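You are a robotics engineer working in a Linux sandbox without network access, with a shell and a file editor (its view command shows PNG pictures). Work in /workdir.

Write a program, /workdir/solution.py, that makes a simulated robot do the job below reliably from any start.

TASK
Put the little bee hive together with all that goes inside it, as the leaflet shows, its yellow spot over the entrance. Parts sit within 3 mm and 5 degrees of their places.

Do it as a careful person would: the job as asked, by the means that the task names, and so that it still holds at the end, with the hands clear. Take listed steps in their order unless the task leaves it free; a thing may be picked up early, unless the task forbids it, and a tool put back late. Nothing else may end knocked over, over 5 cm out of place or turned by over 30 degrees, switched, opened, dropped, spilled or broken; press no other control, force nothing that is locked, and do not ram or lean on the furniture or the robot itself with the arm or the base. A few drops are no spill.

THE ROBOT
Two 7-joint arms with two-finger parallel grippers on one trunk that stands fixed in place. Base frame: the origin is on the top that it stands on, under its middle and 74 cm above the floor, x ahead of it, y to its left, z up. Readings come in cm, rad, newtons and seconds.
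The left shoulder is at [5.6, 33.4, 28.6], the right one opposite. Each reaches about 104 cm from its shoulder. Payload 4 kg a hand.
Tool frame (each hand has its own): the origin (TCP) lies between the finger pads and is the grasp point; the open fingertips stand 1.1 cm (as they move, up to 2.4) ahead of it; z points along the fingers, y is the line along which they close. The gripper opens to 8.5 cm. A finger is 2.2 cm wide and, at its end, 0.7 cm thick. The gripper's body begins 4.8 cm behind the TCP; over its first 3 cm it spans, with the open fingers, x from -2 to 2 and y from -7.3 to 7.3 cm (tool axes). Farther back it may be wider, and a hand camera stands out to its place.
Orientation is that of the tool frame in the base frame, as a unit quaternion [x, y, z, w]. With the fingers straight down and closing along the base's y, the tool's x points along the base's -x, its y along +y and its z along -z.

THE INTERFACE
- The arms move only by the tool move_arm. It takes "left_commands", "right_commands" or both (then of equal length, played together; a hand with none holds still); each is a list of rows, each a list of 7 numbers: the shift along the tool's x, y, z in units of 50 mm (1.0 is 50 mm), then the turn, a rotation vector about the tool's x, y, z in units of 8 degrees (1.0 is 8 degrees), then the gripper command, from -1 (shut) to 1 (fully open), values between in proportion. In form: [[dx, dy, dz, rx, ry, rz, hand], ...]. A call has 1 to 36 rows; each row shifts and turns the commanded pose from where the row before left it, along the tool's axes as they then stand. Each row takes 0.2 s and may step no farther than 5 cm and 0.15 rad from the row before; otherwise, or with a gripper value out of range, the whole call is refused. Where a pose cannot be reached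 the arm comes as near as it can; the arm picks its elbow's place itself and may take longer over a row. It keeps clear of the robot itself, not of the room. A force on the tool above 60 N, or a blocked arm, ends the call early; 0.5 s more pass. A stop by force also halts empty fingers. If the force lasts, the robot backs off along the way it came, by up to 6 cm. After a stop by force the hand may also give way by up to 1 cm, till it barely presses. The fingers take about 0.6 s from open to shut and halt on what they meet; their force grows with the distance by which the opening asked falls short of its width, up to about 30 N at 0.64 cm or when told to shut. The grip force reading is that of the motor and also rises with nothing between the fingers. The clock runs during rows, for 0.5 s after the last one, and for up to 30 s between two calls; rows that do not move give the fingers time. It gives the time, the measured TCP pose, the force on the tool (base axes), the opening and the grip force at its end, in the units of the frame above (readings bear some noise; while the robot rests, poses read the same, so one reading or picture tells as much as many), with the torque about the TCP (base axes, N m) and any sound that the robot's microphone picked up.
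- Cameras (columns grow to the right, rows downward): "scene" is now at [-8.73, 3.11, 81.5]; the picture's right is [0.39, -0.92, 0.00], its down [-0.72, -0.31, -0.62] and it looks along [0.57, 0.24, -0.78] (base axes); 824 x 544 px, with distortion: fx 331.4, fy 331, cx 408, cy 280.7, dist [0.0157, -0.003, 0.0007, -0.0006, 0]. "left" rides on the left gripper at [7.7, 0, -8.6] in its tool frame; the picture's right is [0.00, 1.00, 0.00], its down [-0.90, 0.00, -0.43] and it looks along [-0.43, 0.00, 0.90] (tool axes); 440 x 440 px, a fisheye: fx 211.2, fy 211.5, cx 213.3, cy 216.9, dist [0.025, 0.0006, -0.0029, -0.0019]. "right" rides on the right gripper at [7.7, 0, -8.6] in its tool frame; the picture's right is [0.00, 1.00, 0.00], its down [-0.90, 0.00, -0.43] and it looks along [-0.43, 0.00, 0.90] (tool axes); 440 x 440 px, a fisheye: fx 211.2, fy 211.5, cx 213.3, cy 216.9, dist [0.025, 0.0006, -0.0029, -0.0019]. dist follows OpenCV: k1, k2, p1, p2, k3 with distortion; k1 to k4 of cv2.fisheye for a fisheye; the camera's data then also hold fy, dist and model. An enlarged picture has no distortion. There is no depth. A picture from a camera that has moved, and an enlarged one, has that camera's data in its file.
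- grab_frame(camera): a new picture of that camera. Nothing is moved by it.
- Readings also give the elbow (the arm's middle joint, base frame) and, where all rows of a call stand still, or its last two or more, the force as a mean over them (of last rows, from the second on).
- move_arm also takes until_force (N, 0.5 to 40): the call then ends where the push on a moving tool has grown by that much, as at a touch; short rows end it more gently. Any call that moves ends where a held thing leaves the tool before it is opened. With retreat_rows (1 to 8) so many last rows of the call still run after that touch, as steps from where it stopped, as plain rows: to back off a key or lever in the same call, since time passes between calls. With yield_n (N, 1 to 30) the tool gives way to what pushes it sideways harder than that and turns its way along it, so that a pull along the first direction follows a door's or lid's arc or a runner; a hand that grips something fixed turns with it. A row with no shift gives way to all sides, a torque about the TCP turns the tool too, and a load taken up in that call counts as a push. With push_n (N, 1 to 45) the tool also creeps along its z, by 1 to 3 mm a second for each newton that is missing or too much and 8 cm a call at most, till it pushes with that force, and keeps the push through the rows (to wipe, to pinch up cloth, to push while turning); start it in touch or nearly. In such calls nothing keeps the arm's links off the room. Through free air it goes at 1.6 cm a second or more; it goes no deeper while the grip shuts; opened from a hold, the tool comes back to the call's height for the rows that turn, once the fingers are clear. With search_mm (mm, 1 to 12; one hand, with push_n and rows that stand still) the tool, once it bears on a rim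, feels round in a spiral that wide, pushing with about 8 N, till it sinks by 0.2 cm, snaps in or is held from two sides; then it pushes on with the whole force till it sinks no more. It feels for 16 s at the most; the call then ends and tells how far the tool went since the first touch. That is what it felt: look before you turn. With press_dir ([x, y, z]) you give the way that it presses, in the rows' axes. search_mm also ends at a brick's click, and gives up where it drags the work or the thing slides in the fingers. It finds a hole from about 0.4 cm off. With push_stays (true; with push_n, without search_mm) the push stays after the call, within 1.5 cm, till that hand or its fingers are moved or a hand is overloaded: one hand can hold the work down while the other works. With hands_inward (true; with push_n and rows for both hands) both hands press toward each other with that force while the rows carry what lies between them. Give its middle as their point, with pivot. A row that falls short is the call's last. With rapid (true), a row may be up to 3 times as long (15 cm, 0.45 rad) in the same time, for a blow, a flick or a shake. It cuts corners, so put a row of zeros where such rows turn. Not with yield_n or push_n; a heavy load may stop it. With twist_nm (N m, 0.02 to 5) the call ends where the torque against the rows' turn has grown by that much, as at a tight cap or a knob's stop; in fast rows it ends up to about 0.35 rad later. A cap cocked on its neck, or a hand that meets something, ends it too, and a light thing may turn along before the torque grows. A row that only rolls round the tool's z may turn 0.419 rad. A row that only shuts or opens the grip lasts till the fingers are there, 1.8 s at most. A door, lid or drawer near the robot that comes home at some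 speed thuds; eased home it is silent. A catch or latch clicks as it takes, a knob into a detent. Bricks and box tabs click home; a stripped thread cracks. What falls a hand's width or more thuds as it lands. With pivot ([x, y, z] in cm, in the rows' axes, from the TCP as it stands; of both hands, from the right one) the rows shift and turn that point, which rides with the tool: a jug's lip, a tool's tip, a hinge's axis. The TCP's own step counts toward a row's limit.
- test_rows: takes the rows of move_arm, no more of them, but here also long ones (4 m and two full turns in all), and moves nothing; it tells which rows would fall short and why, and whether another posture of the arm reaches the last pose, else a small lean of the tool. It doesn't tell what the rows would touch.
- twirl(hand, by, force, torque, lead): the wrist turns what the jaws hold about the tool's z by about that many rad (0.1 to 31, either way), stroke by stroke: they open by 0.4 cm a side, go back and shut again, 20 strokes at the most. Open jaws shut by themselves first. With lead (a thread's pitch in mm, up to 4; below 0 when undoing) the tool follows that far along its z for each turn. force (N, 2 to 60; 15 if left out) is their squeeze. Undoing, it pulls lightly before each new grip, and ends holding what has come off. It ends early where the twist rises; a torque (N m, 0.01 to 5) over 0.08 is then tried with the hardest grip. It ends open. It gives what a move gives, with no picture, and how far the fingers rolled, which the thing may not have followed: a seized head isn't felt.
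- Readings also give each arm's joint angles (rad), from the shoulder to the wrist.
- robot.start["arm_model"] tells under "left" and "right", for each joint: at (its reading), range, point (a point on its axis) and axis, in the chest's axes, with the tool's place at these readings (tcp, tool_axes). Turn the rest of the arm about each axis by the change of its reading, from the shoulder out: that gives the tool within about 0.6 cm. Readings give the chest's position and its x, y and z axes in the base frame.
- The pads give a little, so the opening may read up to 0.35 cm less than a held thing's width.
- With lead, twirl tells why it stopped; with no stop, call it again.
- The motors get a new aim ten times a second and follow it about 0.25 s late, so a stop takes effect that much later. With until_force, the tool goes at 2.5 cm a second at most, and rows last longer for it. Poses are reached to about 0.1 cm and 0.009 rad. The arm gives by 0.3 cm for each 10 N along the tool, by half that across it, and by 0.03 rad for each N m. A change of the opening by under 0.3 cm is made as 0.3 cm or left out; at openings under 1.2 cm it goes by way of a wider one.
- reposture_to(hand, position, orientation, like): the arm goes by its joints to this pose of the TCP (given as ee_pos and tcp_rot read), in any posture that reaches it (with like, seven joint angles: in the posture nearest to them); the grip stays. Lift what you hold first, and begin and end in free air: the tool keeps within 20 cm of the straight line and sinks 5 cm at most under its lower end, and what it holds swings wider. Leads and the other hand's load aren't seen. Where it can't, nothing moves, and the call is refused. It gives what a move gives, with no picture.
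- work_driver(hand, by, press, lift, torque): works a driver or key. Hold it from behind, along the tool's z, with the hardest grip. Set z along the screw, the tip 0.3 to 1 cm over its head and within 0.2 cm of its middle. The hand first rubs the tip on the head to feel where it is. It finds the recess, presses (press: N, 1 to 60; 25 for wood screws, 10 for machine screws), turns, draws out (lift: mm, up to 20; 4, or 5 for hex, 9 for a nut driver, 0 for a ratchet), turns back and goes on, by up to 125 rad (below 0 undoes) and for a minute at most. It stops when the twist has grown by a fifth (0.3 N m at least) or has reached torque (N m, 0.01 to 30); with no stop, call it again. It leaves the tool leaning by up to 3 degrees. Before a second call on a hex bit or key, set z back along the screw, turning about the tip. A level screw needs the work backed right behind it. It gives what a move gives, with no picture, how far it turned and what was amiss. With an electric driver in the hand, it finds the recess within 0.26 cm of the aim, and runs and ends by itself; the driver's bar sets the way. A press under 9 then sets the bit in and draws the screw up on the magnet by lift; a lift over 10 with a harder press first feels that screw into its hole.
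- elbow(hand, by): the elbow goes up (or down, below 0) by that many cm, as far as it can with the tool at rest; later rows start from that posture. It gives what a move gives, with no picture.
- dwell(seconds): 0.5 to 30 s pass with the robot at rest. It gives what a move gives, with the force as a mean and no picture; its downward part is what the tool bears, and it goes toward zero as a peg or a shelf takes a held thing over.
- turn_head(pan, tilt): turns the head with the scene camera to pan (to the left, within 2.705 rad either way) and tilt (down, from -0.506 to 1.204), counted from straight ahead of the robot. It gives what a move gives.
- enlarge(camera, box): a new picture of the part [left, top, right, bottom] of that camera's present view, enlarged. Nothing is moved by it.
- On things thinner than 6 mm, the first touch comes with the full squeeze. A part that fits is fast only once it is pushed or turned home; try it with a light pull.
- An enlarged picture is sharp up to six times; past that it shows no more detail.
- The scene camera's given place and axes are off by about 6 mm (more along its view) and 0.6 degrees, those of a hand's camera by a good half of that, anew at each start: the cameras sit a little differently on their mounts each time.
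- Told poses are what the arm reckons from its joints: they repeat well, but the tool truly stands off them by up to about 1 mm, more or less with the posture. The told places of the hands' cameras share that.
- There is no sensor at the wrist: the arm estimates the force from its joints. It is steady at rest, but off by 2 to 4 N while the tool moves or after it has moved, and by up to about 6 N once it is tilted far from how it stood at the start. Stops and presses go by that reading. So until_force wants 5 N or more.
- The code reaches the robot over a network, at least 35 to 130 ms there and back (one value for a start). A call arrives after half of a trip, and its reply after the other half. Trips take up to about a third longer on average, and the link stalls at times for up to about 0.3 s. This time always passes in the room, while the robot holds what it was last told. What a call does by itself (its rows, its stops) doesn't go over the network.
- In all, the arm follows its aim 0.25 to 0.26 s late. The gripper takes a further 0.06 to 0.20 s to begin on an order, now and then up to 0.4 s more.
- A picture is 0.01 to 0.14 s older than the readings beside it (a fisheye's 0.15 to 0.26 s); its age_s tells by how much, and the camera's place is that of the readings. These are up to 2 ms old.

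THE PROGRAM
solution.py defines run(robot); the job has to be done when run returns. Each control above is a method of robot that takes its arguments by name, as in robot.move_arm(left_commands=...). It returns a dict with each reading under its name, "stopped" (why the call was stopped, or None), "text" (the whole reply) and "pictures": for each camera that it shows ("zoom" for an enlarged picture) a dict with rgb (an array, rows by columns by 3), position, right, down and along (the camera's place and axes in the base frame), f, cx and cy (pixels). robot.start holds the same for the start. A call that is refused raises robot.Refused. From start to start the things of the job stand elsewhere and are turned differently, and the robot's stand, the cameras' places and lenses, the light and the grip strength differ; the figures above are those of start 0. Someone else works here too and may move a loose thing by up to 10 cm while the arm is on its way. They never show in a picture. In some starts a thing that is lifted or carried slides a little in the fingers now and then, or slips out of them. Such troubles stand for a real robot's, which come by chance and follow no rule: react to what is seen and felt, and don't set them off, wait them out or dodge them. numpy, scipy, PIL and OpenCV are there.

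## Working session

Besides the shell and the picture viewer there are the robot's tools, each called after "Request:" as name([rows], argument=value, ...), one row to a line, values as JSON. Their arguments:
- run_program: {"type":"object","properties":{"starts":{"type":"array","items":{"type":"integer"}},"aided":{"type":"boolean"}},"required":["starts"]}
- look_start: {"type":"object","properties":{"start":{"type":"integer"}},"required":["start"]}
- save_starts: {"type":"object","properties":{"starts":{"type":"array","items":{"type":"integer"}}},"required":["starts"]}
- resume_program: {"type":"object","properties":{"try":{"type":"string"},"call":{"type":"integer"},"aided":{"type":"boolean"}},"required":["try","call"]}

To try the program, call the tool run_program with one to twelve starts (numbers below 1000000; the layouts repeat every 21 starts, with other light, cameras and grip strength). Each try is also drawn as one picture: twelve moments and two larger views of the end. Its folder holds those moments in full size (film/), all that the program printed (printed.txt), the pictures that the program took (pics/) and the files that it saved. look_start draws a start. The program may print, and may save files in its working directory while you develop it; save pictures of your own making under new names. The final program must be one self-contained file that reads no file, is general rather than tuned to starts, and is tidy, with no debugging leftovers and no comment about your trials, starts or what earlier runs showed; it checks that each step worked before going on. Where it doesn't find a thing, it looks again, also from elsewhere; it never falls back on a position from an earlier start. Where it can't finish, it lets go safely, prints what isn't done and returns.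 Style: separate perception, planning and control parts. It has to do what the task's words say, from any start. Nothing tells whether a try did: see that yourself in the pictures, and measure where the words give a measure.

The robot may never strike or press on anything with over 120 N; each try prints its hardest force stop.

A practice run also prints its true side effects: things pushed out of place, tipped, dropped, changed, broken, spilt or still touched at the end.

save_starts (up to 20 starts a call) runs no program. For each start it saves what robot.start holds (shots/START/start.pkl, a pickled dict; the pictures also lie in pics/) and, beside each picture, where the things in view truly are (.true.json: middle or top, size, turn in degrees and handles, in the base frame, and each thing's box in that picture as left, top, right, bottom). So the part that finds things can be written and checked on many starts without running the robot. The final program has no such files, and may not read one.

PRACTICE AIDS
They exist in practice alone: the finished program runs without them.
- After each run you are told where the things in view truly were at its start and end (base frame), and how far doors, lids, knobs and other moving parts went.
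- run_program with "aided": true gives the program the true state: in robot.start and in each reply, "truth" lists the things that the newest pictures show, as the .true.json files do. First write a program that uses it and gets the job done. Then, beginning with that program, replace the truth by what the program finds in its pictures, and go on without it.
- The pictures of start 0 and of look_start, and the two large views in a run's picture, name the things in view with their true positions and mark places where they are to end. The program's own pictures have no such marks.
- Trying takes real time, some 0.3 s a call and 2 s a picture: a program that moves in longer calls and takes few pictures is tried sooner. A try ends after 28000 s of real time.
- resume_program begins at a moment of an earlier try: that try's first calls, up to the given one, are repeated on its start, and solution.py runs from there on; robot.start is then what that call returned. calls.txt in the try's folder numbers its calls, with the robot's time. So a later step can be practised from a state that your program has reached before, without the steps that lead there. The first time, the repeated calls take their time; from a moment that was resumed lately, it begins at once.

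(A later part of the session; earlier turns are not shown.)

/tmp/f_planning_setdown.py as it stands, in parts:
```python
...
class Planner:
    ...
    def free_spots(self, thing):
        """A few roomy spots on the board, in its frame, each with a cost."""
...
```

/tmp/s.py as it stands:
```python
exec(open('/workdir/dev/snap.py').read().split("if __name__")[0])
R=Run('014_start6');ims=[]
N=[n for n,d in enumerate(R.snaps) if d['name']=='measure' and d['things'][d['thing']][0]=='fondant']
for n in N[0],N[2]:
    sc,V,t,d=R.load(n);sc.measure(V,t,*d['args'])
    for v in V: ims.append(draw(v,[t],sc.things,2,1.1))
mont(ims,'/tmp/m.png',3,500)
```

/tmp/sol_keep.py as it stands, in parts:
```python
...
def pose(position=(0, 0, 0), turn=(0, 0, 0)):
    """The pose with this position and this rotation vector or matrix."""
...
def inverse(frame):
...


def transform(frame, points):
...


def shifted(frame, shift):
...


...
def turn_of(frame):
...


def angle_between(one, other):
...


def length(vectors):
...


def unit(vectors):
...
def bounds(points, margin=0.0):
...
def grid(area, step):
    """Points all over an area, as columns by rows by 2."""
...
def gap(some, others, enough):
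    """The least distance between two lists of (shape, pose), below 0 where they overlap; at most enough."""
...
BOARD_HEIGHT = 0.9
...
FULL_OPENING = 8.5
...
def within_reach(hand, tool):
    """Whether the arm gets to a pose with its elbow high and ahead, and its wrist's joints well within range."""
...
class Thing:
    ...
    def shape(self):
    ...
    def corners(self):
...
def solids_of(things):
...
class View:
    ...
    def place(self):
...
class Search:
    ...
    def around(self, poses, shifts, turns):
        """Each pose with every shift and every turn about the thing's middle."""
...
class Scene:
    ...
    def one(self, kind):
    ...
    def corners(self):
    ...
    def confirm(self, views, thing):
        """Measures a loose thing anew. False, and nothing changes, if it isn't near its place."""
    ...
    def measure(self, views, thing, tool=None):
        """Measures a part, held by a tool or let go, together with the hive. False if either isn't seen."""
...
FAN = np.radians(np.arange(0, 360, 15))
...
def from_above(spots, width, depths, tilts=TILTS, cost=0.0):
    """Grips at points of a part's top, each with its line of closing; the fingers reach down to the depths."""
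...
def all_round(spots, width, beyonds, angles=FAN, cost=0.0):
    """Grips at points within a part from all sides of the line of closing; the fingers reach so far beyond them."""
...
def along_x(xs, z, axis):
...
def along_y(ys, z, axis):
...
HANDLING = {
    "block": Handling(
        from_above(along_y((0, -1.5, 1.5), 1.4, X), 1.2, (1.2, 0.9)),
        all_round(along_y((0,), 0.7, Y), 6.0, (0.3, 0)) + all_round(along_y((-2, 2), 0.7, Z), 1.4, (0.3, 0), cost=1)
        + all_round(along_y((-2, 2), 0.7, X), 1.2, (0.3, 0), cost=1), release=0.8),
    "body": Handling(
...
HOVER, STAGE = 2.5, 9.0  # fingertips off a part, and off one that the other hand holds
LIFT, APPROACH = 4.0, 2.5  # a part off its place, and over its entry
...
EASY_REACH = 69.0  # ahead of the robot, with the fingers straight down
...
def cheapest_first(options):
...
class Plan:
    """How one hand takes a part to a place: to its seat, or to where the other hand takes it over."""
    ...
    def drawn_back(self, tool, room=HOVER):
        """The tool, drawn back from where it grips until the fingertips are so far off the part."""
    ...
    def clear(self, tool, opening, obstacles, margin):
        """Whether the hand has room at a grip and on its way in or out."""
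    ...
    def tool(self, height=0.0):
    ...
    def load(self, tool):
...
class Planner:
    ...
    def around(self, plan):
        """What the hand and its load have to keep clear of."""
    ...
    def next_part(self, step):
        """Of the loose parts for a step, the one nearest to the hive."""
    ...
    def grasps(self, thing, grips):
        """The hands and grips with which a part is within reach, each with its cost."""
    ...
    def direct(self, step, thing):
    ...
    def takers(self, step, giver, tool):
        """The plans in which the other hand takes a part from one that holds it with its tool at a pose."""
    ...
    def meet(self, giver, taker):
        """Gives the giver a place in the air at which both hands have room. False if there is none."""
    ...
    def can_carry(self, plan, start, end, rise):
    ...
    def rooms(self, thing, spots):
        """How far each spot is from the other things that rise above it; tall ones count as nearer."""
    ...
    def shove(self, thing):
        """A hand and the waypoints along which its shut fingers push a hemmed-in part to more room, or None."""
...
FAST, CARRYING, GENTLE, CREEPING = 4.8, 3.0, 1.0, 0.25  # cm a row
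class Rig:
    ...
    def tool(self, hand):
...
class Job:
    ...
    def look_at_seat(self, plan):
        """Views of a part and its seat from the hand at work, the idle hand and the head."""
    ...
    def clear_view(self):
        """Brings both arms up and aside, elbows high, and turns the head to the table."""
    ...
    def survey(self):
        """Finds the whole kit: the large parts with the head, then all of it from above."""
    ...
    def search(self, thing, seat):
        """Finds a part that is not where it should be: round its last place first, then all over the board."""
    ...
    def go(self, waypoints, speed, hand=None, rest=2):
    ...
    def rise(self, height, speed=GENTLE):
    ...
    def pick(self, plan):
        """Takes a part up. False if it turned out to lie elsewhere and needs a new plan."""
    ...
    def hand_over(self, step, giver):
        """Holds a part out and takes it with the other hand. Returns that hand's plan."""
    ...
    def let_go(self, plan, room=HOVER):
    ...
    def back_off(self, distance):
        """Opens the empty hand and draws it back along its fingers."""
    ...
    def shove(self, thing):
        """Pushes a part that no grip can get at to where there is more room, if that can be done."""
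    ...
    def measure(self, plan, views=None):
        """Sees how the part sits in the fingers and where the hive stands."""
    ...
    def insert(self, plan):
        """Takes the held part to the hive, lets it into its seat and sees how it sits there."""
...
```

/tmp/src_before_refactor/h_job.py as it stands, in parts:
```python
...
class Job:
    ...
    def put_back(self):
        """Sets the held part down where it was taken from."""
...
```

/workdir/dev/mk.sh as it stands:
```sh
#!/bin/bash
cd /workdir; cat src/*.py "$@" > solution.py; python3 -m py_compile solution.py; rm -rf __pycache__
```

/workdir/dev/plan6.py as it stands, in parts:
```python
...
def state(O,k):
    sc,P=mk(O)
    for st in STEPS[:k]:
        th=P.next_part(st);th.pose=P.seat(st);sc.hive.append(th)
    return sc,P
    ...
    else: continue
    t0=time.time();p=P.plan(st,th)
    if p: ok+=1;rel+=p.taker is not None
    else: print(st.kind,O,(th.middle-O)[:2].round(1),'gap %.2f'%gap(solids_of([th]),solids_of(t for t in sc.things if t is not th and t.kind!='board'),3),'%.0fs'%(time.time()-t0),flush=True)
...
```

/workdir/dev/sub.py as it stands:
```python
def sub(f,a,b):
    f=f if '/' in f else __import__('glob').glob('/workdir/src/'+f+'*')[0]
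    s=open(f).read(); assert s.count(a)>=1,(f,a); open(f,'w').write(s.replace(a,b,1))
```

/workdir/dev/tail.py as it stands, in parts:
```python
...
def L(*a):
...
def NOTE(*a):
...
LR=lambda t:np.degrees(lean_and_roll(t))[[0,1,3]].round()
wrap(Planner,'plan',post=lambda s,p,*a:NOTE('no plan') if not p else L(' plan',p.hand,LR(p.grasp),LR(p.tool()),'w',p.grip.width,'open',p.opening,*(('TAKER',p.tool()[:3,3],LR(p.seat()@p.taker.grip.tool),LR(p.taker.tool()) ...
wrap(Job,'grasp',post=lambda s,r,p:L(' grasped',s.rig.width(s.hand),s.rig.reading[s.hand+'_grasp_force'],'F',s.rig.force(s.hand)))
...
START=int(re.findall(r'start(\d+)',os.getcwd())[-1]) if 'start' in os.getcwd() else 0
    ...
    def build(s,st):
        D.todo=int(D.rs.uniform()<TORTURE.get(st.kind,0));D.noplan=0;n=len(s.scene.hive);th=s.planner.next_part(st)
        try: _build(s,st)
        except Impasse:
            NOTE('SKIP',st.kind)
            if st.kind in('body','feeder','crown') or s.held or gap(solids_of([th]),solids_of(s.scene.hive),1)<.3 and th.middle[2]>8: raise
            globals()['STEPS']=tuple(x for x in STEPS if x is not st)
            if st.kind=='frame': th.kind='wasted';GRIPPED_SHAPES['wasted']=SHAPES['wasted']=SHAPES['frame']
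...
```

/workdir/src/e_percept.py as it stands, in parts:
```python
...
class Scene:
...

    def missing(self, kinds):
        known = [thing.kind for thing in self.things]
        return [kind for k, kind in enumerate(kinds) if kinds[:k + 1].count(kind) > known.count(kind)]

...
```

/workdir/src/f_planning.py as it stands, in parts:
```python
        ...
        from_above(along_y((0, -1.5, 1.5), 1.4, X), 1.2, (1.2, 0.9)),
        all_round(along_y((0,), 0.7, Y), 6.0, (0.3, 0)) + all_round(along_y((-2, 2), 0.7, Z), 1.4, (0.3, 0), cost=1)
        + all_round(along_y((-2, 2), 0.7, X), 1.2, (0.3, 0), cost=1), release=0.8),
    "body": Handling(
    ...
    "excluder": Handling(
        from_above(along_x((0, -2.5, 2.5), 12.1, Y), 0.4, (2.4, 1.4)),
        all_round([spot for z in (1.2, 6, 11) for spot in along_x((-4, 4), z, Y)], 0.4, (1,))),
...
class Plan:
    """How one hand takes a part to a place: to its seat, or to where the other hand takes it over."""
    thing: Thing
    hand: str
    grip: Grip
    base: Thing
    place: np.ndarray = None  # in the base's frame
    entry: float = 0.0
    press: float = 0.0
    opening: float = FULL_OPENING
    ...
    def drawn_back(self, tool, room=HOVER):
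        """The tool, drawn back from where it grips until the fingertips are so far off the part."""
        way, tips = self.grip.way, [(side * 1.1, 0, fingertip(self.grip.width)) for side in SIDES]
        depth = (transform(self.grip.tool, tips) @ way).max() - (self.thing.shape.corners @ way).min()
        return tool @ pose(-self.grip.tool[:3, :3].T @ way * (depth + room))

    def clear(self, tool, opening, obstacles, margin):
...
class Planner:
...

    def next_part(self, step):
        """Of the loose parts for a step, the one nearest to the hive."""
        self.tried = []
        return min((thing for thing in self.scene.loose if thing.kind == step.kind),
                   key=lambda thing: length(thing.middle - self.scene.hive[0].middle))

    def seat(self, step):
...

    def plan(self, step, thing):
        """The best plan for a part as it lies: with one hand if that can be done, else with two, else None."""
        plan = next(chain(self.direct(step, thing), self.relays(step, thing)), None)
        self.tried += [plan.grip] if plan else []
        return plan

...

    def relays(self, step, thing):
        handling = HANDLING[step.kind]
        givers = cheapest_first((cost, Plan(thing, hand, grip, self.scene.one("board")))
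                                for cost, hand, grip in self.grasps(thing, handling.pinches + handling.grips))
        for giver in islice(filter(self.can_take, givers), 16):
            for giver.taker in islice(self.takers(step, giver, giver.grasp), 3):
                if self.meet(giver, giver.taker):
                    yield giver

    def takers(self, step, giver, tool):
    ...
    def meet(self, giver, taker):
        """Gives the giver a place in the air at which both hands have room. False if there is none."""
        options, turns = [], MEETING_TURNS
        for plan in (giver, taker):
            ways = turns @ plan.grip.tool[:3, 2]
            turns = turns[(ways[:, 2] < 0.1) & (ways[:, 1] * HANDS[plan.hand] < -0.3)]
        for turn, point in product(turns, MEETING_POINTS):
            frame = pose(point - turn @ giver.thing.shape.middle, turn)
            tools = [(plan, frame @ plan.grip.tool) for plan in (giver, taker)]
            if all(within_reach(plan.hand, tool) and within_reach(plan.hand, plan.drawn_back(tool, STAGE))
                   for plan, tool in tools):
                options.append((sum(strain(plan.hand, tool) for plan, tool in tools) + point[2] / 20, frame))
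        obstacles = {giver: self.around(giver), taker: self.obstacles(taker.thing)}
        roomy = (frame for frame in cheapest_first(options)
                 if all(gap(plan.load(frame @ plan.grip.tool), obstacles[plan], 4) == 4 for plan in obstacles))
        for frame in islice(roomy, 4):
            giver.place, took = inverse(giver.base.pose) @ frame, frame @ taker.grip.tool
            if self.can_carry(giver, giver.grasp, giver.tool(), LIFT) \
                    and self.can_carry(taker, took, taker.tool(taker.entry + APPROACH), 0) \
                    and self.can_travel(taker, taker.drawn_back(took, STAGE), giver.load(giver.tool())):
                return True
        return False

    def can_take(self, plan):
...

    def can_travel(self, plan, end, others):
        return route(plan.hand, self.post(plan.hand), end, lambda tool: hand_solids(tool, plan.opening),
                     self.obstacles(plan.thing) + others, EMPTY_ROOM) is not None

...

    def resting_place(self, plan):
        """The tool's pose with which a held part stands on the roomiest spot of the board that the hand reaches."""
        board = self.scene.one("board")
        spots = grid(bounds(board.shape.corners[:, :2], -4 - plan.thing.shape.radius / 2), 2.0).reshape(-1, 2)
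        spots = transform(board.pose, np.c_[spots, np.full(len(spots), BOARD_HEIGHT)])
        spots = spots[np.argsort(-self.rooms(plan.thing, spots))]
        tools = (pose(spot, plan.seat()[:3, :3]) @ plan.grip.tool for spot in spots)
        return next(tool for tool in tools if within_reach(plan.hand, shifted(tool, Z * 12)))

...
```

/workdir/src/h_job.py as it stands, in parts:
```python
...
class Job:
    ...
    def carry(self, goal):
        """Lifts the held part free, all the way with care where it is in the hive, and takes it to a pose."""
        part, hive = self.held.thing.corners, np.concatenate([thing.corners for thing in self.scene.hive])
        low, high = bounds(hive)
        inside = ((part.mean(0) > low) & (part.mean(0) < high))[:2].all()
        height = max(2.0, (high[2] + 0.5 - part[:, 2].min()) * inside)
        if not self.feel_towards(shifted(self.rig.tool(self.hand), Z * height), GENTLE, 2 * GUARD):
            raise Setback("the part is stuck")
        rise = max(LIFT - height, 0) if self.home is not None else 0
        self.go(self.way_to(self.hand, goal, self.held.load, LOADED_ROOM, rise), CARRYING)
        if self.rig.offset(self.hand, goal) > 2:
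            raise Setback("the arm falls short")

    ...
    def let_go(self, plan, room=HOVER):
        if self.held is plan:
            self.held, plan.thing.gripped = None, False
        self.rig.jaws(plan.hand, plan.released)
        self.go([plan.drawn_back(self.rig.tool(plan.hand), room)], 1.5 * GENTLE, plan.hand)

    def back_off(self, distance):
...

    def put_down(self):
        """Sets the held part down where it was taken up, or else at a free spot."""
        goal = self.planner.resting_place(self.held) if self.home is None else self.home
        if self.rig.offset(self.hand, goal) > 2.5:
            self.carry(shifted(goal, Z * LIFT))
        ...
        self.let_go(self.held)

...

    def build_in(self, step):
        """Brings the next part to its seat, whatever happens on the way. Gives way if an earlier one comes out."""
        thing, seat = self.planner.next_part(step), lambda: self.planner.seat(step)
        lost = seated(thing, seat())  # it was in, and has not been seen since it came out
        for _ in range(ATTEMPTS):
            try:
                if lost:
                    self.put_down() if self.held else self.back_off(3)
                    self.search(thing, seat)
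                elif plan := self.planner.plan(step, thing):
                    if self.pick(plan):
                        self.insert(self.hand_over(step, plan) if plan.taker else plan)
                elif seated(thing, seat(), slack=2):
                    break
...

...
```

```bash
cd /workdir; cat > /tmp/e.py <<'E'
exec(open('/workdir/dev/sub.py').read())
sub('f','''from_above(along_x((0, -2.5, 2.5), 12.1, Y), 0.4, (2.4, 1.4))''','''from_above(along_x((0, -2.5, 2.5, -4.3, 4.3), 12.1, Y), 0.4, (2.4, 1.4))''')
sub('f','''    """How one hand takes a part to a place: to its seat, or to where the other hand takes it over."""''',
'''    """How one hand takes a part to a place: its seat, where the other hand takes it over, or a roomier spot."""''')
sub('f','''        return tool @ pose(-self.grip.tool[:3, :3].T @ way * (depth + room))
''','''        return tool @ pose(-self.grip.tool[:3, :3].T @ way * (depth + HOVER) - Z * (room - HOVER))
''')
sub('f','''    def next_part(self, step):
        """Of the loose parts for a step, the one nearest to the hive."""
        self.tried = []
        return min((thing for thing in self.scene.loose if thing.kind == step.kind),
                   key=lambda thing: length(thing.middle - self.scene.hive[0].middle))
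''','''    def parts_for(self, step):
        """The loose parts for a step, the nearest to the hive first; one that lies on the hive has to go first."""
        parts = sorted((thing for thing in self.scene.loose if thing.kind == step.kind),
                       key=lambda thing: length(thing.middle - self.scene.hive[0].middle))
        return parts[:1] if self.scene.on_hive(parts[0]) else parts
''')
sub('f','''    def plan(self, step, thing):
        """The best plan for a part as it lies: with one hand if that can be done, else with two, else None."""
        plan = next(chain(self.direct(step, thing), self.relays(step, thing)), None)
''','''    def plan(self, step):
        """The best plan for a step: with one hand, else with two, else by way of another spot, else None."""
        plan = next((plan for plans, thing in product((self.direct, self.relays, self.detours), self.parts_for(step))
                     for plan in plans(step, thing)), None)
''')
sub('f','''    def relays(self, step, thing):
        handling = HANDLING[step.kind]
        givers = cheapest_first((cost, Plan(thing, hand, grip, self.scene.one("board")))
                                for cost, hand, grip in self.grasps(thing, handling.pinches + handling.grips))
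        for giver in islice(filter(self.can_take, givers), 16):
            for giver.taker in islice(self.takers(step, giver, giver.grasp), 3):
                if self.meet(giver, giver.taker):
                    yield giver
''','''    def lifts(self, thing):
        """The plans, as yet without a place, in which a hand takes a part up in any way."""
        handling = HANDLING[thing.kind]
        return filter(self.can_take, cheapest_first(
            (cost, Plan(thing, hand, grip, self.scene.one("board")))
            for cost, hand, grip in self.grasps(thing, handling.pinches + handling.grips)))

    def relays(self, step, thing):
        for giver in islice(self.lifts(thing), 16):
            for giver.taker in islice(self.takers(step, giver, giver.grasp), 3):
                if self.meet(giver, giver.taker):
                    yield giver

    def detours(self, step, thing):
        """The plans in which a part is set down on a free spot from which it can go on."""
        lifts, spot = list(islice(self.lifts(thing), 8)), self.free_spots(thing)[0]
        for lie in sorted(thing.shape.lies, key=lambda lie: -lie[2, :3] @ thing.pose[2, :3])[:3] if lifts else ():
            lie = shifted(lie, -transform(lie, thing.shape.middle) * (1, 1, 0))
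            places = sorted((pose(spot, Z * turn) @ lie for turn in FAN[::3]), key=lambda place: angle_between(place, thing.pose))
            plans = (replace(plan, place=inverse(plan.base.pose) @ place) for place, plan in product(places, lifts))
            plan = next(filter(self.can_set_down, plans), None)
            if plan and self.goes_on(step, thing, plan.seat()):
                yield plan

    def goes_on(self, step, thing, place):
        """Whether a part could be put in if it lay at a place."""
        before, thing.pose = thing.pose, place
        found = any(chain(self.direct(step, thing), self.relays(step, thing)))
        thing.pose = before
        return found
''')
sub('f','''                    and self.can_travel(taker, taker.drawn_back(took, STAGE), giver.load(giver.tool())):
''','''                    and self.can_travel(taker, taker.drawn_back(took, STAGE), giver.load(giver.tool())) \\
                    and self.can_travel(replace(giver, opening=FULL_OPENING), giver.drawn_back(giver.tool(), STAGE),
                                        taker.load(took)):
''')
sub('f','''    def can_travel(self, plan, end, others):''','''    def can_set_down(self, plan):
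        return within_reach(plan.hand, plan.tool()) and plan.clear(plan.tool(), plan.released, self.around(plan), 0.04) \\
            and self.can_carry(plan, plan.grasp, plan.tool(LIFT), LIFT)

    def can_travel(self, plan, end, others):''')
sub('f','''    def resting_place(self, plan):
        """The tool's pose with which a held part stands on the roomiest spot of the board that the hand reaches."""
        board = self.scene.one("board")
        spots = grid(bounds(board.shape.corners[:, :2], -4 - plan.thing.shape.radius / 2), 2.0).reshape(-1, 2)
        spots = transform(board.pose, np.c_[spots, np.full(len(spots), BOARD_HEIGHT)])
        spots = spots[np.argsort(-self.rooms(plan.thing, spots))]
        tools = (pose(spot, plan.seat()[:3, :3]) @ plan.grip.tool for spot in spots)
''','''    def free_spots(self, thing):
        """Spots on the board for a part, those with the most room and within easy reach first."""
        board = self.scene.one("board")
        spots = grid(bounds(board.shape.corners[:, :2], -2 - thing.shape.radius / 2), 1.5).reshape(-1, 2)
        spots = transform(board.pose, np.c_[spots, np.full(len(spots), BOARD_HEIGHT)])
        return spots[np.argsort(0.3 * np.maximum(spots[:, 0] - EASY_REACH, 0) - self.rooms(thing, spots))]

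    def resting_place(self, plan):
        """The tool's pose with which a held part stands upright on the best spot that the hand reaches."""
        tools = (pose(spot, plan.seat()[:3, :3]) @ plan.grip.tool for spot in self.free_spots(plan.thing))
''')
sub('e','''    def missing(self, kinds):''','''    def on_hive(self, thing):
        """Whether a thing's middle is in or over the hive."""
        low, high = bounds(np.concatenate([part.corners for part in self.hive]))
        return ((thing.middle > low) & (thing.middle < high))[:2].all()

    def missing(self, kinds):''')
sub('h','''        part, hive = self.held.thing.corners, np.concatenate([thing.corners for thing in self.scene.hive])
        low, high = bounds(hive)
        inside = ((part.mean(0) > low) & (part.mean(0) < high))[:2].all()
        height = max(2.0, (high[2] + 0.5 - part[:, 2].min()) * inside)
''','''        part, top = self.held.thing, max(thing.corners[:, 2].max() for thing in self.scene.hive)
        height = max(2.0, (top + 0.5 - part.corners[:, 2].min()) * self.scene.on_hive(part))
''')
sub('h','''        self.go([plan.drawn_back(self.rig.tool(plan.hand), room)], 1.5 * GENTLE, plan.hand)
''','''        self.go([plan.drawn_back(self.rig.tool(plan.hand), each) for each in sorted({HOVER, room})], 1.5 * GENTLE, plan.hand)
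''')
sub('h','''    def put_down(self):
        """Sets the held part down where it was taken up, or else at a free spot."""
        goal = self.planner.resting_place(self.held) if self.home is None else self.home
        if self.rig''','''    def put_back(self):
        """Sets the held part down where it was taken up, or else at a free spot."""
        self.put_down(self.planner.resting_place(self.held) if self.home is None else self.home)

    def put_down(self, goal):
        if self.rig''')
sub('h','''    def build_in(self, step):
        """Brings the next part to its seat, whatever happens on the way. Gives way if an earlier one comes out."""
        thing, seat = self.planner.next_part(step), lambda: self.planner.seat(step)
''','''    def carry_out(self, step, plan):
        if not self.pick(plan):
            return
        if plan.taker:
            self.insert(self.hand_over(step, plan))
        elif plan.entry:
            self.insert(plan)
        else:
            self.put_down(plan.tool())

    def build_in(self, step):
        """Brings the next part to its seat, whatever happens on the way. Gives way if an earlier one comes out."""
        self.planner.tried = []
        thing, seat = self.planner.parts_for(step)[0], lambda: self.planner.seat(step)
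''')
sub('h','self.put_down() if self.held else','self.put_back() if self.held else')
sub('h','''                elif plan := self.planner.plan(step, thing):
                    if self.pick(plan):
                        self.insert(self.hand_over(step, plan) if plan.taker else plan)
''','''                elif plan := self.planner.plan(step):
                    thing = plan.thing
                    self.carry_out(step, plan)
''')
sub('h','''                self.put_down()
        if self.held:''','''                self.put_back()
        if self.held:''')
for f in ('plan1','plan5','plan6'):
    p='/workdir/dev/%s.py'%f;s=open(p).read().replace('P.next_part(st)','P.parts_for(st)[0]').replace('P.plan(st,th)','P.plan(st)');open(p,'w').write(s)
p='/workdir/dev/tail.py';s=open(p).read().replace('s.planner.next_part(st)','s.planner.parts_for(st)[0]').replace("L(' plan',p.hand,","(L if p.entry or p.taker else NOTE)(' plan',p.hand,p.seat()[:3,3],");open(p,'w').write(s)
p='/workdir/dev/plan6.py';s=open(p).read().replace("if p: ok+=1;rel+=p.taker is not None","if p and not p.entry and not p.taker: print(' detour',st.kind,O,(th.middle-O)[:2].round(1),'->',p.seat()[:3,3]-O,p.hand,LR(p.grasp),LR(p.tool()),p.grip.width,'%.0fs'%(time.time()-t0),flush=True)\n    elif p: ok+=1;rel+=p.taker is not None");open(p,'w').write(s)
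E
python3 /tmp/e.py; export OMP_NUM_THREADS=1; (timeout 550 python3 dev/plan6.py 1 60 0 > /tmp/a.txt &  timeout 550 python3 dev/plan1.py > /tmp/b.txt; wait); cat /tmp/a.txt; cut -c1-150 /tmp/b.txt | head -15
```

```text
block (63, 18, 0) [ 5.4 -5.6] gap 0.74 3s
 detour block (63, 13, 0) [14.6  3.5] -> [10.07 -3.43  0.9 ] left [ -1. -15.  -2.] [  0. -15.   0.] 6.0 2s
block (63, 18, 0) [ 5.2 -1.2] gap 0.53 3s
 detour block (63, 18, 0) [15.4 -0.4] -> [10.07 -3.43  0.9 ] left [ -1. -15.  -3.] [  0. -15.   0.] 6.0 1s
block (63, 13, 0) [ 15.8 -11.3] gap 0.26 1s
block (63, 13, 0) [15.4 -5.7] gap 2.18 0s
block (63, 13, 0) [14.7  0.2] gap 0.96 1s
block (63, 13, 0) [14.3 -2. ] gap 1.92 1s
block (63, 18, 0) [14.  -0.2] gap 0.88 0s
block (63, 13, 0) [ 5.4 -6.8] gap 0.74 3s
block (58, 18, 0) [ 15.6 -12.2] gap 0.47 2s
 detour block (63, 18, 0) [ 5.7 -6.1] -> [10.07 -3.43  0.9 ] left [  0.  -0. -80.] [  0.  -0. -90.] 1.2 5s
 detour block (63, 13, 0) [5.5 3. ] -> [10.07 -3.43  0.9 ] left [ 0. -0.  2.] [ 0. -0.  0.] 6.0 6s
 detour block (58, 18, 0) [6.  0.3] -> [10.07 -3.43  0.9 ] left [ 0. -0. -0.] [ 0. -0.  0.] 6.0 8s
 detour block (63, 13, 0) [ 5.9 -6. ] -> [10.07 -3.43  0.9 ] left [  0.  -0. -81.] [   0.   -0. -135.] 1.2 4s
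block ok at once 45 relay 0 of 60
(63, 13, 0)
 block    left  True lean [-15.  -0. -90.] -> [-15.  -0. -90.] at [0.  0.6 2.9] open 3.20 drop 0.0 z [34, 10, 7] [9, 9, 9] wr 71 t 0.5 0.1 
 body     right True lean [  0.  -0. -90.] -> [  0.  -0. -90.] at [-5.8  0.   9.3] open 3.20 drop 0.0 z [34, 17, 16] [17, 17, 16] wr 68 t 0.2 0.1 
 excluder right True lean [  0. -23.   0.] -> [  0. -23.   0.] at [-0.6  0.  12.4] open 2.40 drop 0.0 z [21, 21, 18] [29, 29, 28] wr 69 t 0.3 0.1 
 frame    right True lean [  0. -15.   0.] -> [  0. -15.   0.] at [-0.5  0.  11.1] open 3.40 drop 1.6 z [22, 22, 16] [28, 28, 27] wr 70 t 0.3 0.2 
 frame    right True lean [ 0. -8.  0.] -> [ 0. -8.  0.] at [-0.2  0.  11. ] open 3.40 drop 1.1 z [22, 22, 16] [28, 28, 27] wr 71 t 0.3 0.2 
 frame    right True lean [ 0. -8.  0.] -> [ 0. -8.  0.] at [-0.2  0.  11. ] open 3.40 drop 1.1 z [22, 22, 16] [28, 28, 27] wr 69 t 0.3 0.2 
 frame    right True lean [ 0. -0.  0.] -> [ 0. -0.  0.] at [ 0.   0.  10.9] open 3.40 drop 1.2 z [22, 22, 16] [17, 27, 27] wr 71 t 0.3 0.3 
 feeder   left  True lean [ 0. -0.  0.] -> [ 0. -0.  0.] at [0.  0.  8.2] open 6.20 drop 1.5 z [34, 15, 13] [25, 25, 25] wr 72 t 0.3 0.2 
 fondant  right True lean [  0. -23.   0.] -> [  0. -23.   0.] at [-0.7  0.   7.7] open 5.20 drop 2.2 z [34, 16, 13] [25, 25, 25] wr 69 t 0.3 0.2 
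 crown    left  True lean [  0.  -0. -90.] -> [  0.  -0. -90.] at [-6.1  0.   4.5] open 2.60 drop 0.0 z [34, 13, 10] [21, 21, 21] wr 66 t 0.3 0.2 
 cork     left  True lean [ 0. -8.  0.] -> [ 0. -8.  0.] at [-0.3  0.   3.5] open 4.60 drop 0.0 z [25, 25, 8] [23, 23, 21] wr 70 t 0.6 0.2 
 plug     left  True lean [ 0. -8.  0.] -> [ 0. -8.  0.] at [-0.3  0.   5.3] open 4.20 drop 0.0 z [25, 25, 10] [25, 25, 23] wr 71 t 0.6 0.2 
 roof     left  True lean [  0.  -0. -90.] -> [  0.  -0. -90.] at [0.  0.  7.9] open 3.76 drop 0.0 z [25, 25, 13] [28, 28, 28] wr 63 t 0.3 0.3 
(58, 13, 0)
```

```bash
cd /workdir; cat > /tmp/e.py <<'E'
exec(open('/workdir/dev/sub.py').read())
sub('f','''        all_round(along_y((0,), 0.7, Y), 6.0, (0.3, 0)) + all_round(along_y((-2, 2), 0.7, Z), 1.4, (0.3, 0), cost=1)
        + all_round(along_y((-2, 2), 0.7, X), 1.2, (0.3, 0), cost=1), release=0.8),''',
'''        all_round(along_x((0,), 0.7, Y), 6.0, (0.3, 0)) + all_round(along_x((-0.7, 0.7), 0.7, Y), 6.0, (0.3, 0), cost=2)
        + all_round(along_y((-2, 2), 0.7, Z), 1.4, (0.3, 0), cost=1)
        + all_round(along_y((-2, 2), 0.7, X), 1.2, (0.3, 0), cost=1), release=0.8),''')
p='/workdir/dev/plan6.py';s=open(p).read()
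i=s.index("    t0=time.time();p=P.plan")
s=s[:i]+'''    out='';t0=time.time();at=(th.middle-O)[:2].round(1);g=gap(solids_of([th]),solids_of(t for t in sc.things if t is not th and t.kind!='board'),3)
    for rep in range(4):
        p=P.plan(st)
        if p and (p.entry or p.taker): out+=' RELAY' if p.taker else ' OK';break
        if p: out+=' detour%s w%.1f'%(LR(p.grasp),p.grip.width);th.pose=p.seat();continue
        f=P.shove(th)
        if not f: out+=' NOSHOVE';break
        sh=(f[1][2]-f[1][1])[:3,3];sh=sh-.6*unit(sh);out+=' shove %s%s'%(f[0][0],sh[:2].round());th.pose=shifted(th.pose,sh)
    if out==' OK': ok+=1
    else: print(st.kind,O,at,'gap %.2f'%g,out,'%.0fs'%(time.time()-t0),flush=True)
  print(st.kind,'ok at once',ok,'of',N,flush=True)
'''
open(p,'w').write(s)
E
python3 /tmp/e.py; export OMP_NUM_THREADS=1; (timeout 550 python3 dev/plan6.py 1 70 0 > /tmp/a.txt &  timeout 550 python3 dev/plan6.py 2 70 0 10 > /tmp/b.txt; wait); cat /tmp/a.txt /tmp/b.txt
```

```text
block (63, 18, 0) [ 5.4 -5.6] gap 0.74  NOSHOVE 5s
block (63, 13, 0) [14.6  3.5] gap 0.96  detour[ -1. -15.  -2.] w6.0 OK 4s
block (63, 18, 0) [ 5.2 -1.2] gap 0.53  detour[ 0. -0.  1.] w6.0 OK 6s
block (63, 18, 0) [15.4 -0.4] gap 1.60  detour[ -1. -15.  -3.] w6.0 OK 2s
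block (63, 13, 0) [ 15.8 -11.3] gap 0.26  NOSHOVE 1s
block (63, 13, 0) [15.4 -5.7] gap 2.18  shove l[-8.  0.] OK 1s
block (63, 13, 0) [14.7  0.2] gap 0.96  shove l[-7. -4.] OK 1s
block (63, 13, 0) [14.3 -2. ] gap 1.92  shove l[-8.  0.] OK 1s
block (63, 18, 0) [14.  -0.2] gap 0.88  shove l[-7. -4.] OK 1s
block (63, 13, 0) [ 5.4 -6.8] gap 0.74  NOSHOVE 5s
block (58, 18, 0) [ 15.6 -12.2] gap 0.47  NOSHOVE 2s
block (63, 18, 0) [ 5.7 -6.1] gap 0.59  detour[  0.  -0. -80.] w1.2 OK 5s
block (63, 13, 0) [5.5 3. ] gap 0.75  detour[ 0. -0.  2.] w6.0 OK 7s
block (58, 18, 0) [6.  0.3] gap 1.40  detour[ 0. -0. -0.] w6.0 OK 9s
block (63, 13, 0) [ 5.9 -6. ] gap 0.75  detour[  0.  -0. -81.] w1.2 OK 5s
block (58, 13, 0) [ 6.  -1.5] gap 1.17  detour[ 0. -0. -3.] w6.0 OK 9s
block (63, 18, 0) [16.   0.7] gap 1.80  detour[  1. -15.   3.] w6.0 OK 2s
block (63, 18, 0) [15.6 -4.4] gap 3.00  detour[ -1. -15.  -4.] w6.0 OK 4s
block ok at once 52 of 70
block (63, 13, 0) [ 15.9 -10.6] gap 0.85  NOSHOVE 1s
block (63, 13, 0) [ 5.4 -2.5] gap 0.49  detour[  1. -15.   5.] w6.0 OK 7s
block (63, 18, 0) [15.5 -4.3] gap 3.00  detour[ -1. -15.  -3.] w6.0 OK 5s
block (63, 18, 0) [15.3  0.9] gap 1.44  detour[ -1. -15.  -4.] w6.0 OK 1s
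block (63, 18, 0) [15.5 -5.6] gap 2.21  shove l[-8.  0.] OK 1s
block (63, 13, 0) [15.3 -2.8] gap 3.00  detour[ -2. -15.  -8.] w6.0 OK 4s
block (63, 18, 0) [13.8 -0.9] gap 1.18  shove l[-7. -4.] OK 1s
block (63, 18, 0) [ 6.  -1.9] gap 1.14  detour[ 0. -0.  3.] w6.0 OK 8s
block (58, 18, 0) [5.3 2.3] gap 0.52  detour[ 0. -0.  3.] w6.0 OK 7s
block (63, 18, 0) [15.5 -8.8] gap 0.53  NOSHOVE 1s
block (63, 18, 0) [15.5  2.7] gap 1.49  detour[  0. -15.   1.] w6.0 OK 3s
block (63, 13, 0) [ 15.5 -11. ] gap 0.24  NOSHOVE 1s
block ok at once 58 of 70
cork ok at once 70 of 70
```

```bash
cd /workdir; dev/mk.sh dev/tail.py; python3 dev/lint.py; cat /tmp/fo.py; cat dev/acc.py; for d in runs/018* runs/02[124]*; do echo $d $(awk '/===== fondant/,/===== crown/' $d/log.txt | grep -E "held miss|inspect|unseated" | tail -2 | cut -c8-90); done
```

```text
undefined []
unused []
unused attrs []
unknown attrs ['vertices', 'default_rng', 'equations', 'start', 'move_arm', 'reposture_to', 'turn_head', 'Refused', 'simplices', 'neighbors', 'points', 'enlarge', 'grab_frame']
long lines [1488] lines 2169
import pickle,glob,numpy as np
for d in sorted(glob.glob('/workdir/runs/0[12]*/snaps.pkl')):
    S=pickle.load(open(d,'rb'));out=[]
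    for k,s in enumerate(S):
        if s['thing'] is not None and s['things'][s['thing']][0]=='fondant' and s['name']=='measure':
            T={t['name']:t for t in s['truth']}
            if 'fondant block' in T and 'frame feeder' in T:
                r=np.array(T['fondant block']['centre'])-T['frame feeder']['centre']
                if r[2]<3 and abs(r[0])<1: out.append('%s f%s y%s t%s'%(r.round(1),(np.array(T['frame feeder']['centre'])-T.get('hive body',dict(centre=[0,0,0]))['centre']).round(1)[:2],T['fondant block']['yaw'],T['fondant block']['tilt']))
                sz=T['fondant block'].get('size'),T['frame feeder'].get('size')
    if out: print(d.split('/')[3],' | '.join(out[-2:]),sz)
import sys,re,glob,numpy as np,collections
A=collections.defaultdict(list)
for pat in sys.argv[1:]:
  for d in sorted(glob.glob('/workdir/runs/'+pat+'*')):
    kind=None;last={}
    for l in open(d+'/log.txt'):
        if '=====' in l: kind=l.split()[-1];n=len(last)
        m=re.search(r'inspect \[(.*?)\] tilt (\S+) turn (\S+) true \[(.*?)\]',l)
        if m: last[(kind,n)]=(np.array(m[4].split(),float),float(m[2]),float(m[3]),np.array(m[1].split(),float))
    for (k,_),v in last.items(): A[k].append((np.linalg.norm(v[0]),v[1],v[2],d[-12:],v[0],v[3]))
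for k,v in A.items():
    w=max(v,key=lambda x:x[0]);print(k,len(v),'true mean %.2f max %.2f'%(np.nanmean([x[0] for x in v]),w[0]),w[3],w[4],'seen',w[5],'tilt max',max(x[1] for x in v),'turn max',max(x[2] for x in v))
runs/018_start10 held miss [0. 0.05 2.21] tilt 0.4 turn 0.3 true [0. 0. 2.1] inspect [-0.07 -0.04 0.05] tilt 0.6 turn 0.5 true [0. 0. 0.]
runs/018_start11 held miss [ 0.06 -0.04 2.25] tilt 0.7 turn 0.0 true [0. 0. 2.2] inspect [0. 0.01 0.06] tilt 0.2 turn 0.1 true [0. 0. 0.]
runs/018_start8 held miss [-0.02 0.04 2.25] tilt 0.5 turn 0.2 true [-0.1 0. 2.2] inspect [-0.03 -0.04 0.03] tilt 0.6 turn 1.5 true [0.1 0. 0. ]
runs/018_start9 held miss [0.05 0.05 2.13] tilt 0.5 turn 0.1 true [0. 0.1 2.1] inspect [-0.24 0.02 0.03] tilt 0.9 turn 0.3 true [-0.2 -0. 0. ]
runs/021_start13 held miss [-0.05 0.04 2.05] tilt 0.1 turn 0.4 true [-0.1 0. 2. ] inspect [ 0.01 -0.02 0.05] tilt 0.1 turn 0.6 true [-0. -0. 0.]
runs/022_start12 held miss [-0.04 -0.05 2.24] tilt 0.4 turn 0.4 true [0. 0. 2.2] inspect [-0.15 0.03 0.05] tilt 1.2 turn 0.3 true [ 0.1 -0.1 0. ]
runs/022_start14 held miss [-0.09 0.05 2.07] tilt 0.3 turn 0.1 true [-0.1 0.1 2. ] inspect [-0.01 0.05 0.04] tilt 1.0 turn 0.1 true [-0. 0. 0.]
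runs/022_start15 held miss [0.04 0.02 2.24] tilt 0.3 turn 0.1 true [ 0. -0. 2.2] !! unseated fondant [0.03 0.27 0.01] tilt 1.0 turn 0.1
runs/022_start16 held miss [-0.09 -0. 2.18] tilt 0.6 turn 0.1 true [ 0. -0. 2.] inspect [ 0.12 -0.07 0.01] tilt 0.7 turn 0.2 true [0.2 0. 0. ]
runs/022_start17 held miss [-0.01 -0.02 2.03] tilt 0.3 turn 0.2 true [0. 0. 2.] inspect [-0.04 0.06 0.01] tilt 1.9 turn 0.9 true [0. 0.1 0. ]
runs/022_start18 held miss [-0.01 0.03 2.16] tilt 0.4 turn 0.2 true [0. 0. 2.1] inspect [-0.04 0.07 0.04] tilt 0.6 turn 2.7 true [0. 0. 0.]
runs/022_start19 held miss [0.03 0.05 2.08] tilt 0.2 turn 0.2 true [0. 0.1 2. ] !! unseated fondant [ 0.01 -0.01 0.12] tilt 3.9 turn 0.1
runs/024_start21
runs/024_start22 held miss [-0.05 0.02 2.24] tilt 0.3 turn 0.2 true [0. 0. 2.2] inspect [-0.07 -0.01 0.03] tilt 3.4 turn 1.3 true [-0. 0.1 0. ]
runs/024_start23 held miss [-0.05 -0.11 2.19] tilt 0.3 turn 0.1 true [0. 0.1 2.1] inspect [-0. -0.09 0.03] tilt 2.0 turn 0.6 true [ 0. -0.1 0. ]
runs/024_start24 held miss [0.05 0.02 2.28] tilt 0.5 turn 0.0 true [0. 0.1 2.2] inspect [ 0.03 -0.01 0.06] tilt 0.1 turn 0.9 true [0. 0. 0.]
runs/024_start25 held miss [ 0.06 -0.06 2.27] tilt 0.1 turn 0.0 true [ 0. -0.1 2.1] inspect [-0.07 -0.08 0.11] tilt 3.4 turn 2.3 true [-0.1 0. 0. ]
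runs/024_start26
runs/024_start27 held miss [-0.04 0.03 2.13] tilt 0.0 turn 0.6 true [ 0. -0.1 2.1] !! unseated fondant [-0.03 -0.28 0.02] tilt 0.6 turn 0.5
runs/024_start28 held miss [-0.09 0.02 2.07] tilt 0.4 turn 0.2 true [ 0.1 -0.1 2. ] !! unseated fondant [0.21 0.16 0.09] tilt 1.3 turn 0.1
```

```bash
cd /workdir; python3 /tmp/fo.py | cut -c1-230 | tail -24; for s in 27 28; do awk '/===== fondant/,/===== crown/' runs/024_start$s/log.txt | grep -v refresh | cut -c1-210 | tail -16; done
```

```text
015_start1016 [0.  0.1 2.2] f[0. 6.] y90.0 t178 | [-0.1 -0.2  0. ] f[0.  5.9] y90.0 t180 ([3.2, 8.9, 6.8], [4.2, 11.4, 7.5])
018_start10 [0.  0.  2.1] f[0. 6.] y90.0 t0 | [0. 0. 0.] f[0. 6.] y90.0 t0 ([3.2, 8.9, 6.8], [4.2, 11.4, 7.5])
018_start11 [0.  0.  2.2] f[0. 6.] y90.0 t0 | [0. 0. 0.] f[0. 6.] y90.0 t0 ([3.2, 8.9, 6.8], [4.2, 11.4, 7.5])
018_start8 [-0.1  0.   2.2] f[0.  6.1] y90.0 t0 | [0.1 0.  0. ] f[0.  6.1] y91.0 t0 ([3.2, 8.9, 6.8], [4.2, 11.4, 7.5])
018_start9 [0.  0.1 2.1] f[0.  5.9] y90.0 t0 | [-0.2  0.   0. ] f[-0.1  5.9] y90.0 t0 ([3.2, 8.9, 6.8], [4.2, 11.4, 7.5])
019_start1100 [0.  0.  2.1] f[0.  6.1] y90.0 t0 | [0. 0. 0.] f[0.  6.1] y91.0 t0 ([3.2, 8.9, 6.8], [4.2, 11.4, 7.5])
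019_start1101 [0.1 0.  2. ] f[0. 6.] y90.0 t1 | [0. 0. 0.] f[0. 6.] y90.0 t0 ([3.2, 8.9, 6.8], [4.2, 11.4, 7.5])
021_start13 [-0.1  0.   2. ] f[0.1 6. ] y89.0 t0 | [0. 0. 0.] f[0.1 6. ] y90.0 t0 ([3.2, 8.9, 6.8], [4.2, 11.4, 7.5])
022_start12 [0.  0.  2.2] f[0.1 6. ] y90.0 t0 | [ 0.1 -0.1  0. ] f[0.1 6. ] y90.0 t0 ([3.2, 8.9, 6.8], [4.2, 11.4, 7.5])
022_start14 [-0.1  0.1  2. ] f[0. 6.] y90.0 t0 | [0. 0. 0.] f[0. 6.] y90.0 t0 ([3.2, 8.9, 6.8], [4.2, 11.4, 7.5])
022_start15 [0.  0.  2.2] f[0. 6.] y90.0 t1 | [0.1 0.2 0. ] f[0.  6.1] y90.0 t0 ([3.2, 8.9, 6.8], [4.2, 11.4, 7.5])
022_start16 [0. 0. 2.] f[0. 6.] y90.0 t0 | [0.2 0.  0. ] f[0. 6.] y90.0 t0 ([3.2, 8.9, 6.8], [4.2, 11.4, 7.5])
022_start17 [0. 0. 2.] f[0. 6.] y90.0 t0 | [0.  0.1 0. ] f[-0.1  6.1] y91.0 t0 ([3.2, 8.9, 6.8], [4.2, 11.4, 7.5])
022_start18 [0.  0.  2.1] f[0. 6.] y90.0 t0 | [0. 0. 0.] f[0. 6.] y92.0 t0 ([3.2, 8.9, 6.8], [4.2, 11.4, 7.5])
022_start19 [0.  0.1 2. ] f[0.  5.9] y90.0 t0 | [0. 0. 0.] f[0.  5.9] y89.0 t0 ([3.2, 8.9, 6.8], [4.2, 11.4, 7.5])
023_start1104 [0.  0.1 2. ] f[0. 6.] y90.0 t0 | [-0.1  0.   0. ] f[-0.1  6. ] y90.0 t0 ([3.2, 8.9, 6.8], [4.2, 11.4, 7.5])
023_start1105 [0.  0.  2.2] f[0. 6.] y90.0 t1 | [ 0.1 -0.1  0. ] f[0.  5.9] y90.0 t0 ([3.2, 8.9, 6.8], [4.2, 11.4, 7.5])
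023_start1108 [-0.1 -0.1  2.1] f[0. 6.] y90.0 t0 | [ 0.2 -0.2  0. ] f[-0.1  6. ] y90.0 t0 ([3.2, 8.9, 6.8], [4.2, 11.4, 7.5])
024_start22 [0.  0.  2.2] f[0. 6.] y89.0 t0 | [0.  0.1 0. ] f[0. 6.] y89.0 t0 ([3.2, 8.9, 6.8], [4.2, 11.4, 7.5])
024_start23 [0.  0.1 2.1] f[0. 6.] y90.0 t0 | [ 0.  -0.1  0. ] f[0. 6.] y89.0 t0 ([3.2, 8.9, 6.8], [4.2, 11.4, 7.5])
024_start24 [0.  0.1 2.2] f[0.  5.9] y90.0 t0 | [0. 0. 0.] f[0.  5.9] y91.0 t0 ([3.2, 8.9, 6.8], [4.2, 11.4, 7.5])
024_start25 [ 0.  -0.1  2.1] f[0. 6.] y90.0 t0 | [-0.1  0.   0. ] f[0. 6.] y90.0 t0 ([3.2, 8.9, 6.8], [4.2, 11.4, 7.5])
024_start27 [ 0.  -0.1  2.1] f[0. 6.] y90.0 t0 | [0.1 0.1 0. ] f[-0.1  6.1] y90.0 t0 ([3.2, 8.9, 6.8], [4.2, 11.4, 7.5])
024_start28 [ 0.1 -0.1  2. ] f[0.  6.1] y90.0 t0 | [-0.1 -0.1  0. ] f[-0.1  6. ] y89.0 t0 ([3.2, 8.9, 6.8], [4.2, 11.4, 7.5])
 456.0    settle [ 0.03 -0.04 -0.03] 0.005
 456.0  align True
 458.3    feel True [-0.05 -0.06  0.07] F [ 0.5  1.  -3. ]
 461.3    feel True [-0.06  0.06  0.02] F [-1.2  0.4 -2.9]
 461.3  slide True
 462.5    feel True [ 0.03 -0.06 -0.  ] F [-0.9  0.9 -3.3]
 462.5   #64 measure True fondant [51.97 23.92 12.78] [   0.1    0.  -179.6] moved [ 0.   -0.02 -0.07] ev 0.90 [0.87, 0.95, 0.93] hive 0.82 true [52.0, 23.9, 12.8] y90.0 t0 err [-0.03  0.02 -0.02] cpu 2.0
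 462.5    held miss [-0.04  0.03  2.13] tilt 0.0 turn 0.6 true [ 0.  -0.1  2.1]
 468.6    settle [-0.05 -0.06 -0.  ] 0.009
 468.6  centre True
 468.6  lower True
 468.6  > let_go
 471.6   #65 measure True fondant [51.91 24.29 10.66] [  -0.1    1.  -179.7] moved [-0.01  0.35  0.02] ev 0.80 [0.8, 0.94, 0.68] hive 0.80 true [52.0, 24.3, 10.7] y90.0 t0 err [-0.09 -0.01 -0.04] cpu 1.8
 471.6 !! unseated fondant [-0.03 -0.28  0.02] tilt 0.6 turn 0.5
 471.6 !! no plan
 471.6 ===== crown
 442.3    settle [ 0.09 -0.06 -0.03] 0.005
 442.3  align True
 444.6    feel True [-0.05  0.    0.05] F [ 0.1  2.3 -1.4]
 447.5    feel True [-0.05  0.05 -0.08] F [ 1.2  2.5 -2. ]
 447.5  slide True
 448.7    feel True [ 0.1  -0.06  0.05] F [ 1.2  2.2 -3. ]
 448.7   #64 measure True fondant [52.14 23.92 12.72] [  0.5  -0.  179.7] moved [ 0.   -0.01 -0.08] ev 0.92 [0.92, 0.96, 0.9] hive 0.82 true [52.1, 23.9, 12.7] y90.0 t0 err [0.04 0.02 0.02] cpu 2.1
 448.7    held miss [-0.09  0.02  2.07] tilt 0.4 turn 0.2 true [ 0.1 -0.1  2. ]
 452.0    settle [0.   0.04 0.01] 0.004
 452.0  centre True
 452.0  lower True
 452.0  > let_go
 455.0   #65 measure True fondant [51.8  23.79 10.74] [  0.7  -1.9 179.4] moved [-0.25 -0.15  0.09] ev 0.75 [0.62, 0.88, 0.87] hive 0.80 true [51.8, 23.8, 10.7] y89.0 t0 err [-0.   -0.01  0.04] cpu 1.9
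 455.0 !! unseated fondant [0.21 0.16 0.09] tilt 1.3 turn 0.1
 455.0 !! no plan
 455.0 ===== crown
```

```bash
cd /workdir; sed -i 's/            places = sorted((pose(spot, Z \* turn) @ lie for turn in FAN\[::3\]), key=lambda place: angle_between(place, thing.pose))/            places = [pose(spot, Z * turn) @ lie for turn in FAN[::3]]\n            places.sort(key=lambda place: angle_between(place, thing.pose))/' src/f_planning.py; cat > dev/drop.py <<'E'
_run2=_run
def _run(robot):
    if START<9000: return _run2(robot)
    job=Job(robot);job.clear_view();job.survey();sc=job.scene;P=job.planner;th=sc.one('fondant');board=sc.one('board');home=th.pose
    V=[(1.7,.3,15),(1.7,1.2,15),(1.1,.3,15),(1.1,1.2,15),(1.7,.5,15),(1.1,.5,15)];out=[]
    for k in range(30):
        depth,rel,lean=V[k%len(V)];HANDLING['fondant']=replace(HANDLING['fondant'],release=rel)
        G=from_above(along_x((0,),6.8,Y),3.2,(depth,),np.radians([lean,-lean]))
        try:
            plan=next(p for p in cheapest_first((c,Plan(th,h,g,board,inverse(board.pose)@home)) for c,h,g in P.grasps(th,G)) if P.can_take(p))
            if not job.pick(plan): continue
            job.rise(3);job.measure(plan);job.go([plan.tool(depth+.45)],GENTLE/2);job.measure(plan);b=th.middle;tb=np.degrees(turn_of(inverse(home)@th.pose))
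            job.let_go(plan);th.pose=shifted(home,(b-transform(home,th.shape.middle))*(1,1,0));th.settled=True
            sc.confirm(job.look_at_seat(plan),th)
            L('DROP',depth,rel,lean,th.middle-b,tb,np.degrees(turn_of(inverse(home)@th.pose))[2].round(1))
        except Setback:
            job.put_back() if job.held else job.back_off(3);job.search(th,lambda:home)
E
dev/mk.sh dev/tail.py dev/drop.py; python3 dev/lint.py
```

```text
undefined []
unused []
unused attrs []
unknown attrs ['vertices', 'default_rng', 'equations', 'start', 'move_arm', 'reposture_to', 'turn_head', 'Refused', 'simplices', 'neighbors', 'points', 'enlarge', 'grab_frame']
long lines [] lines 2170
```

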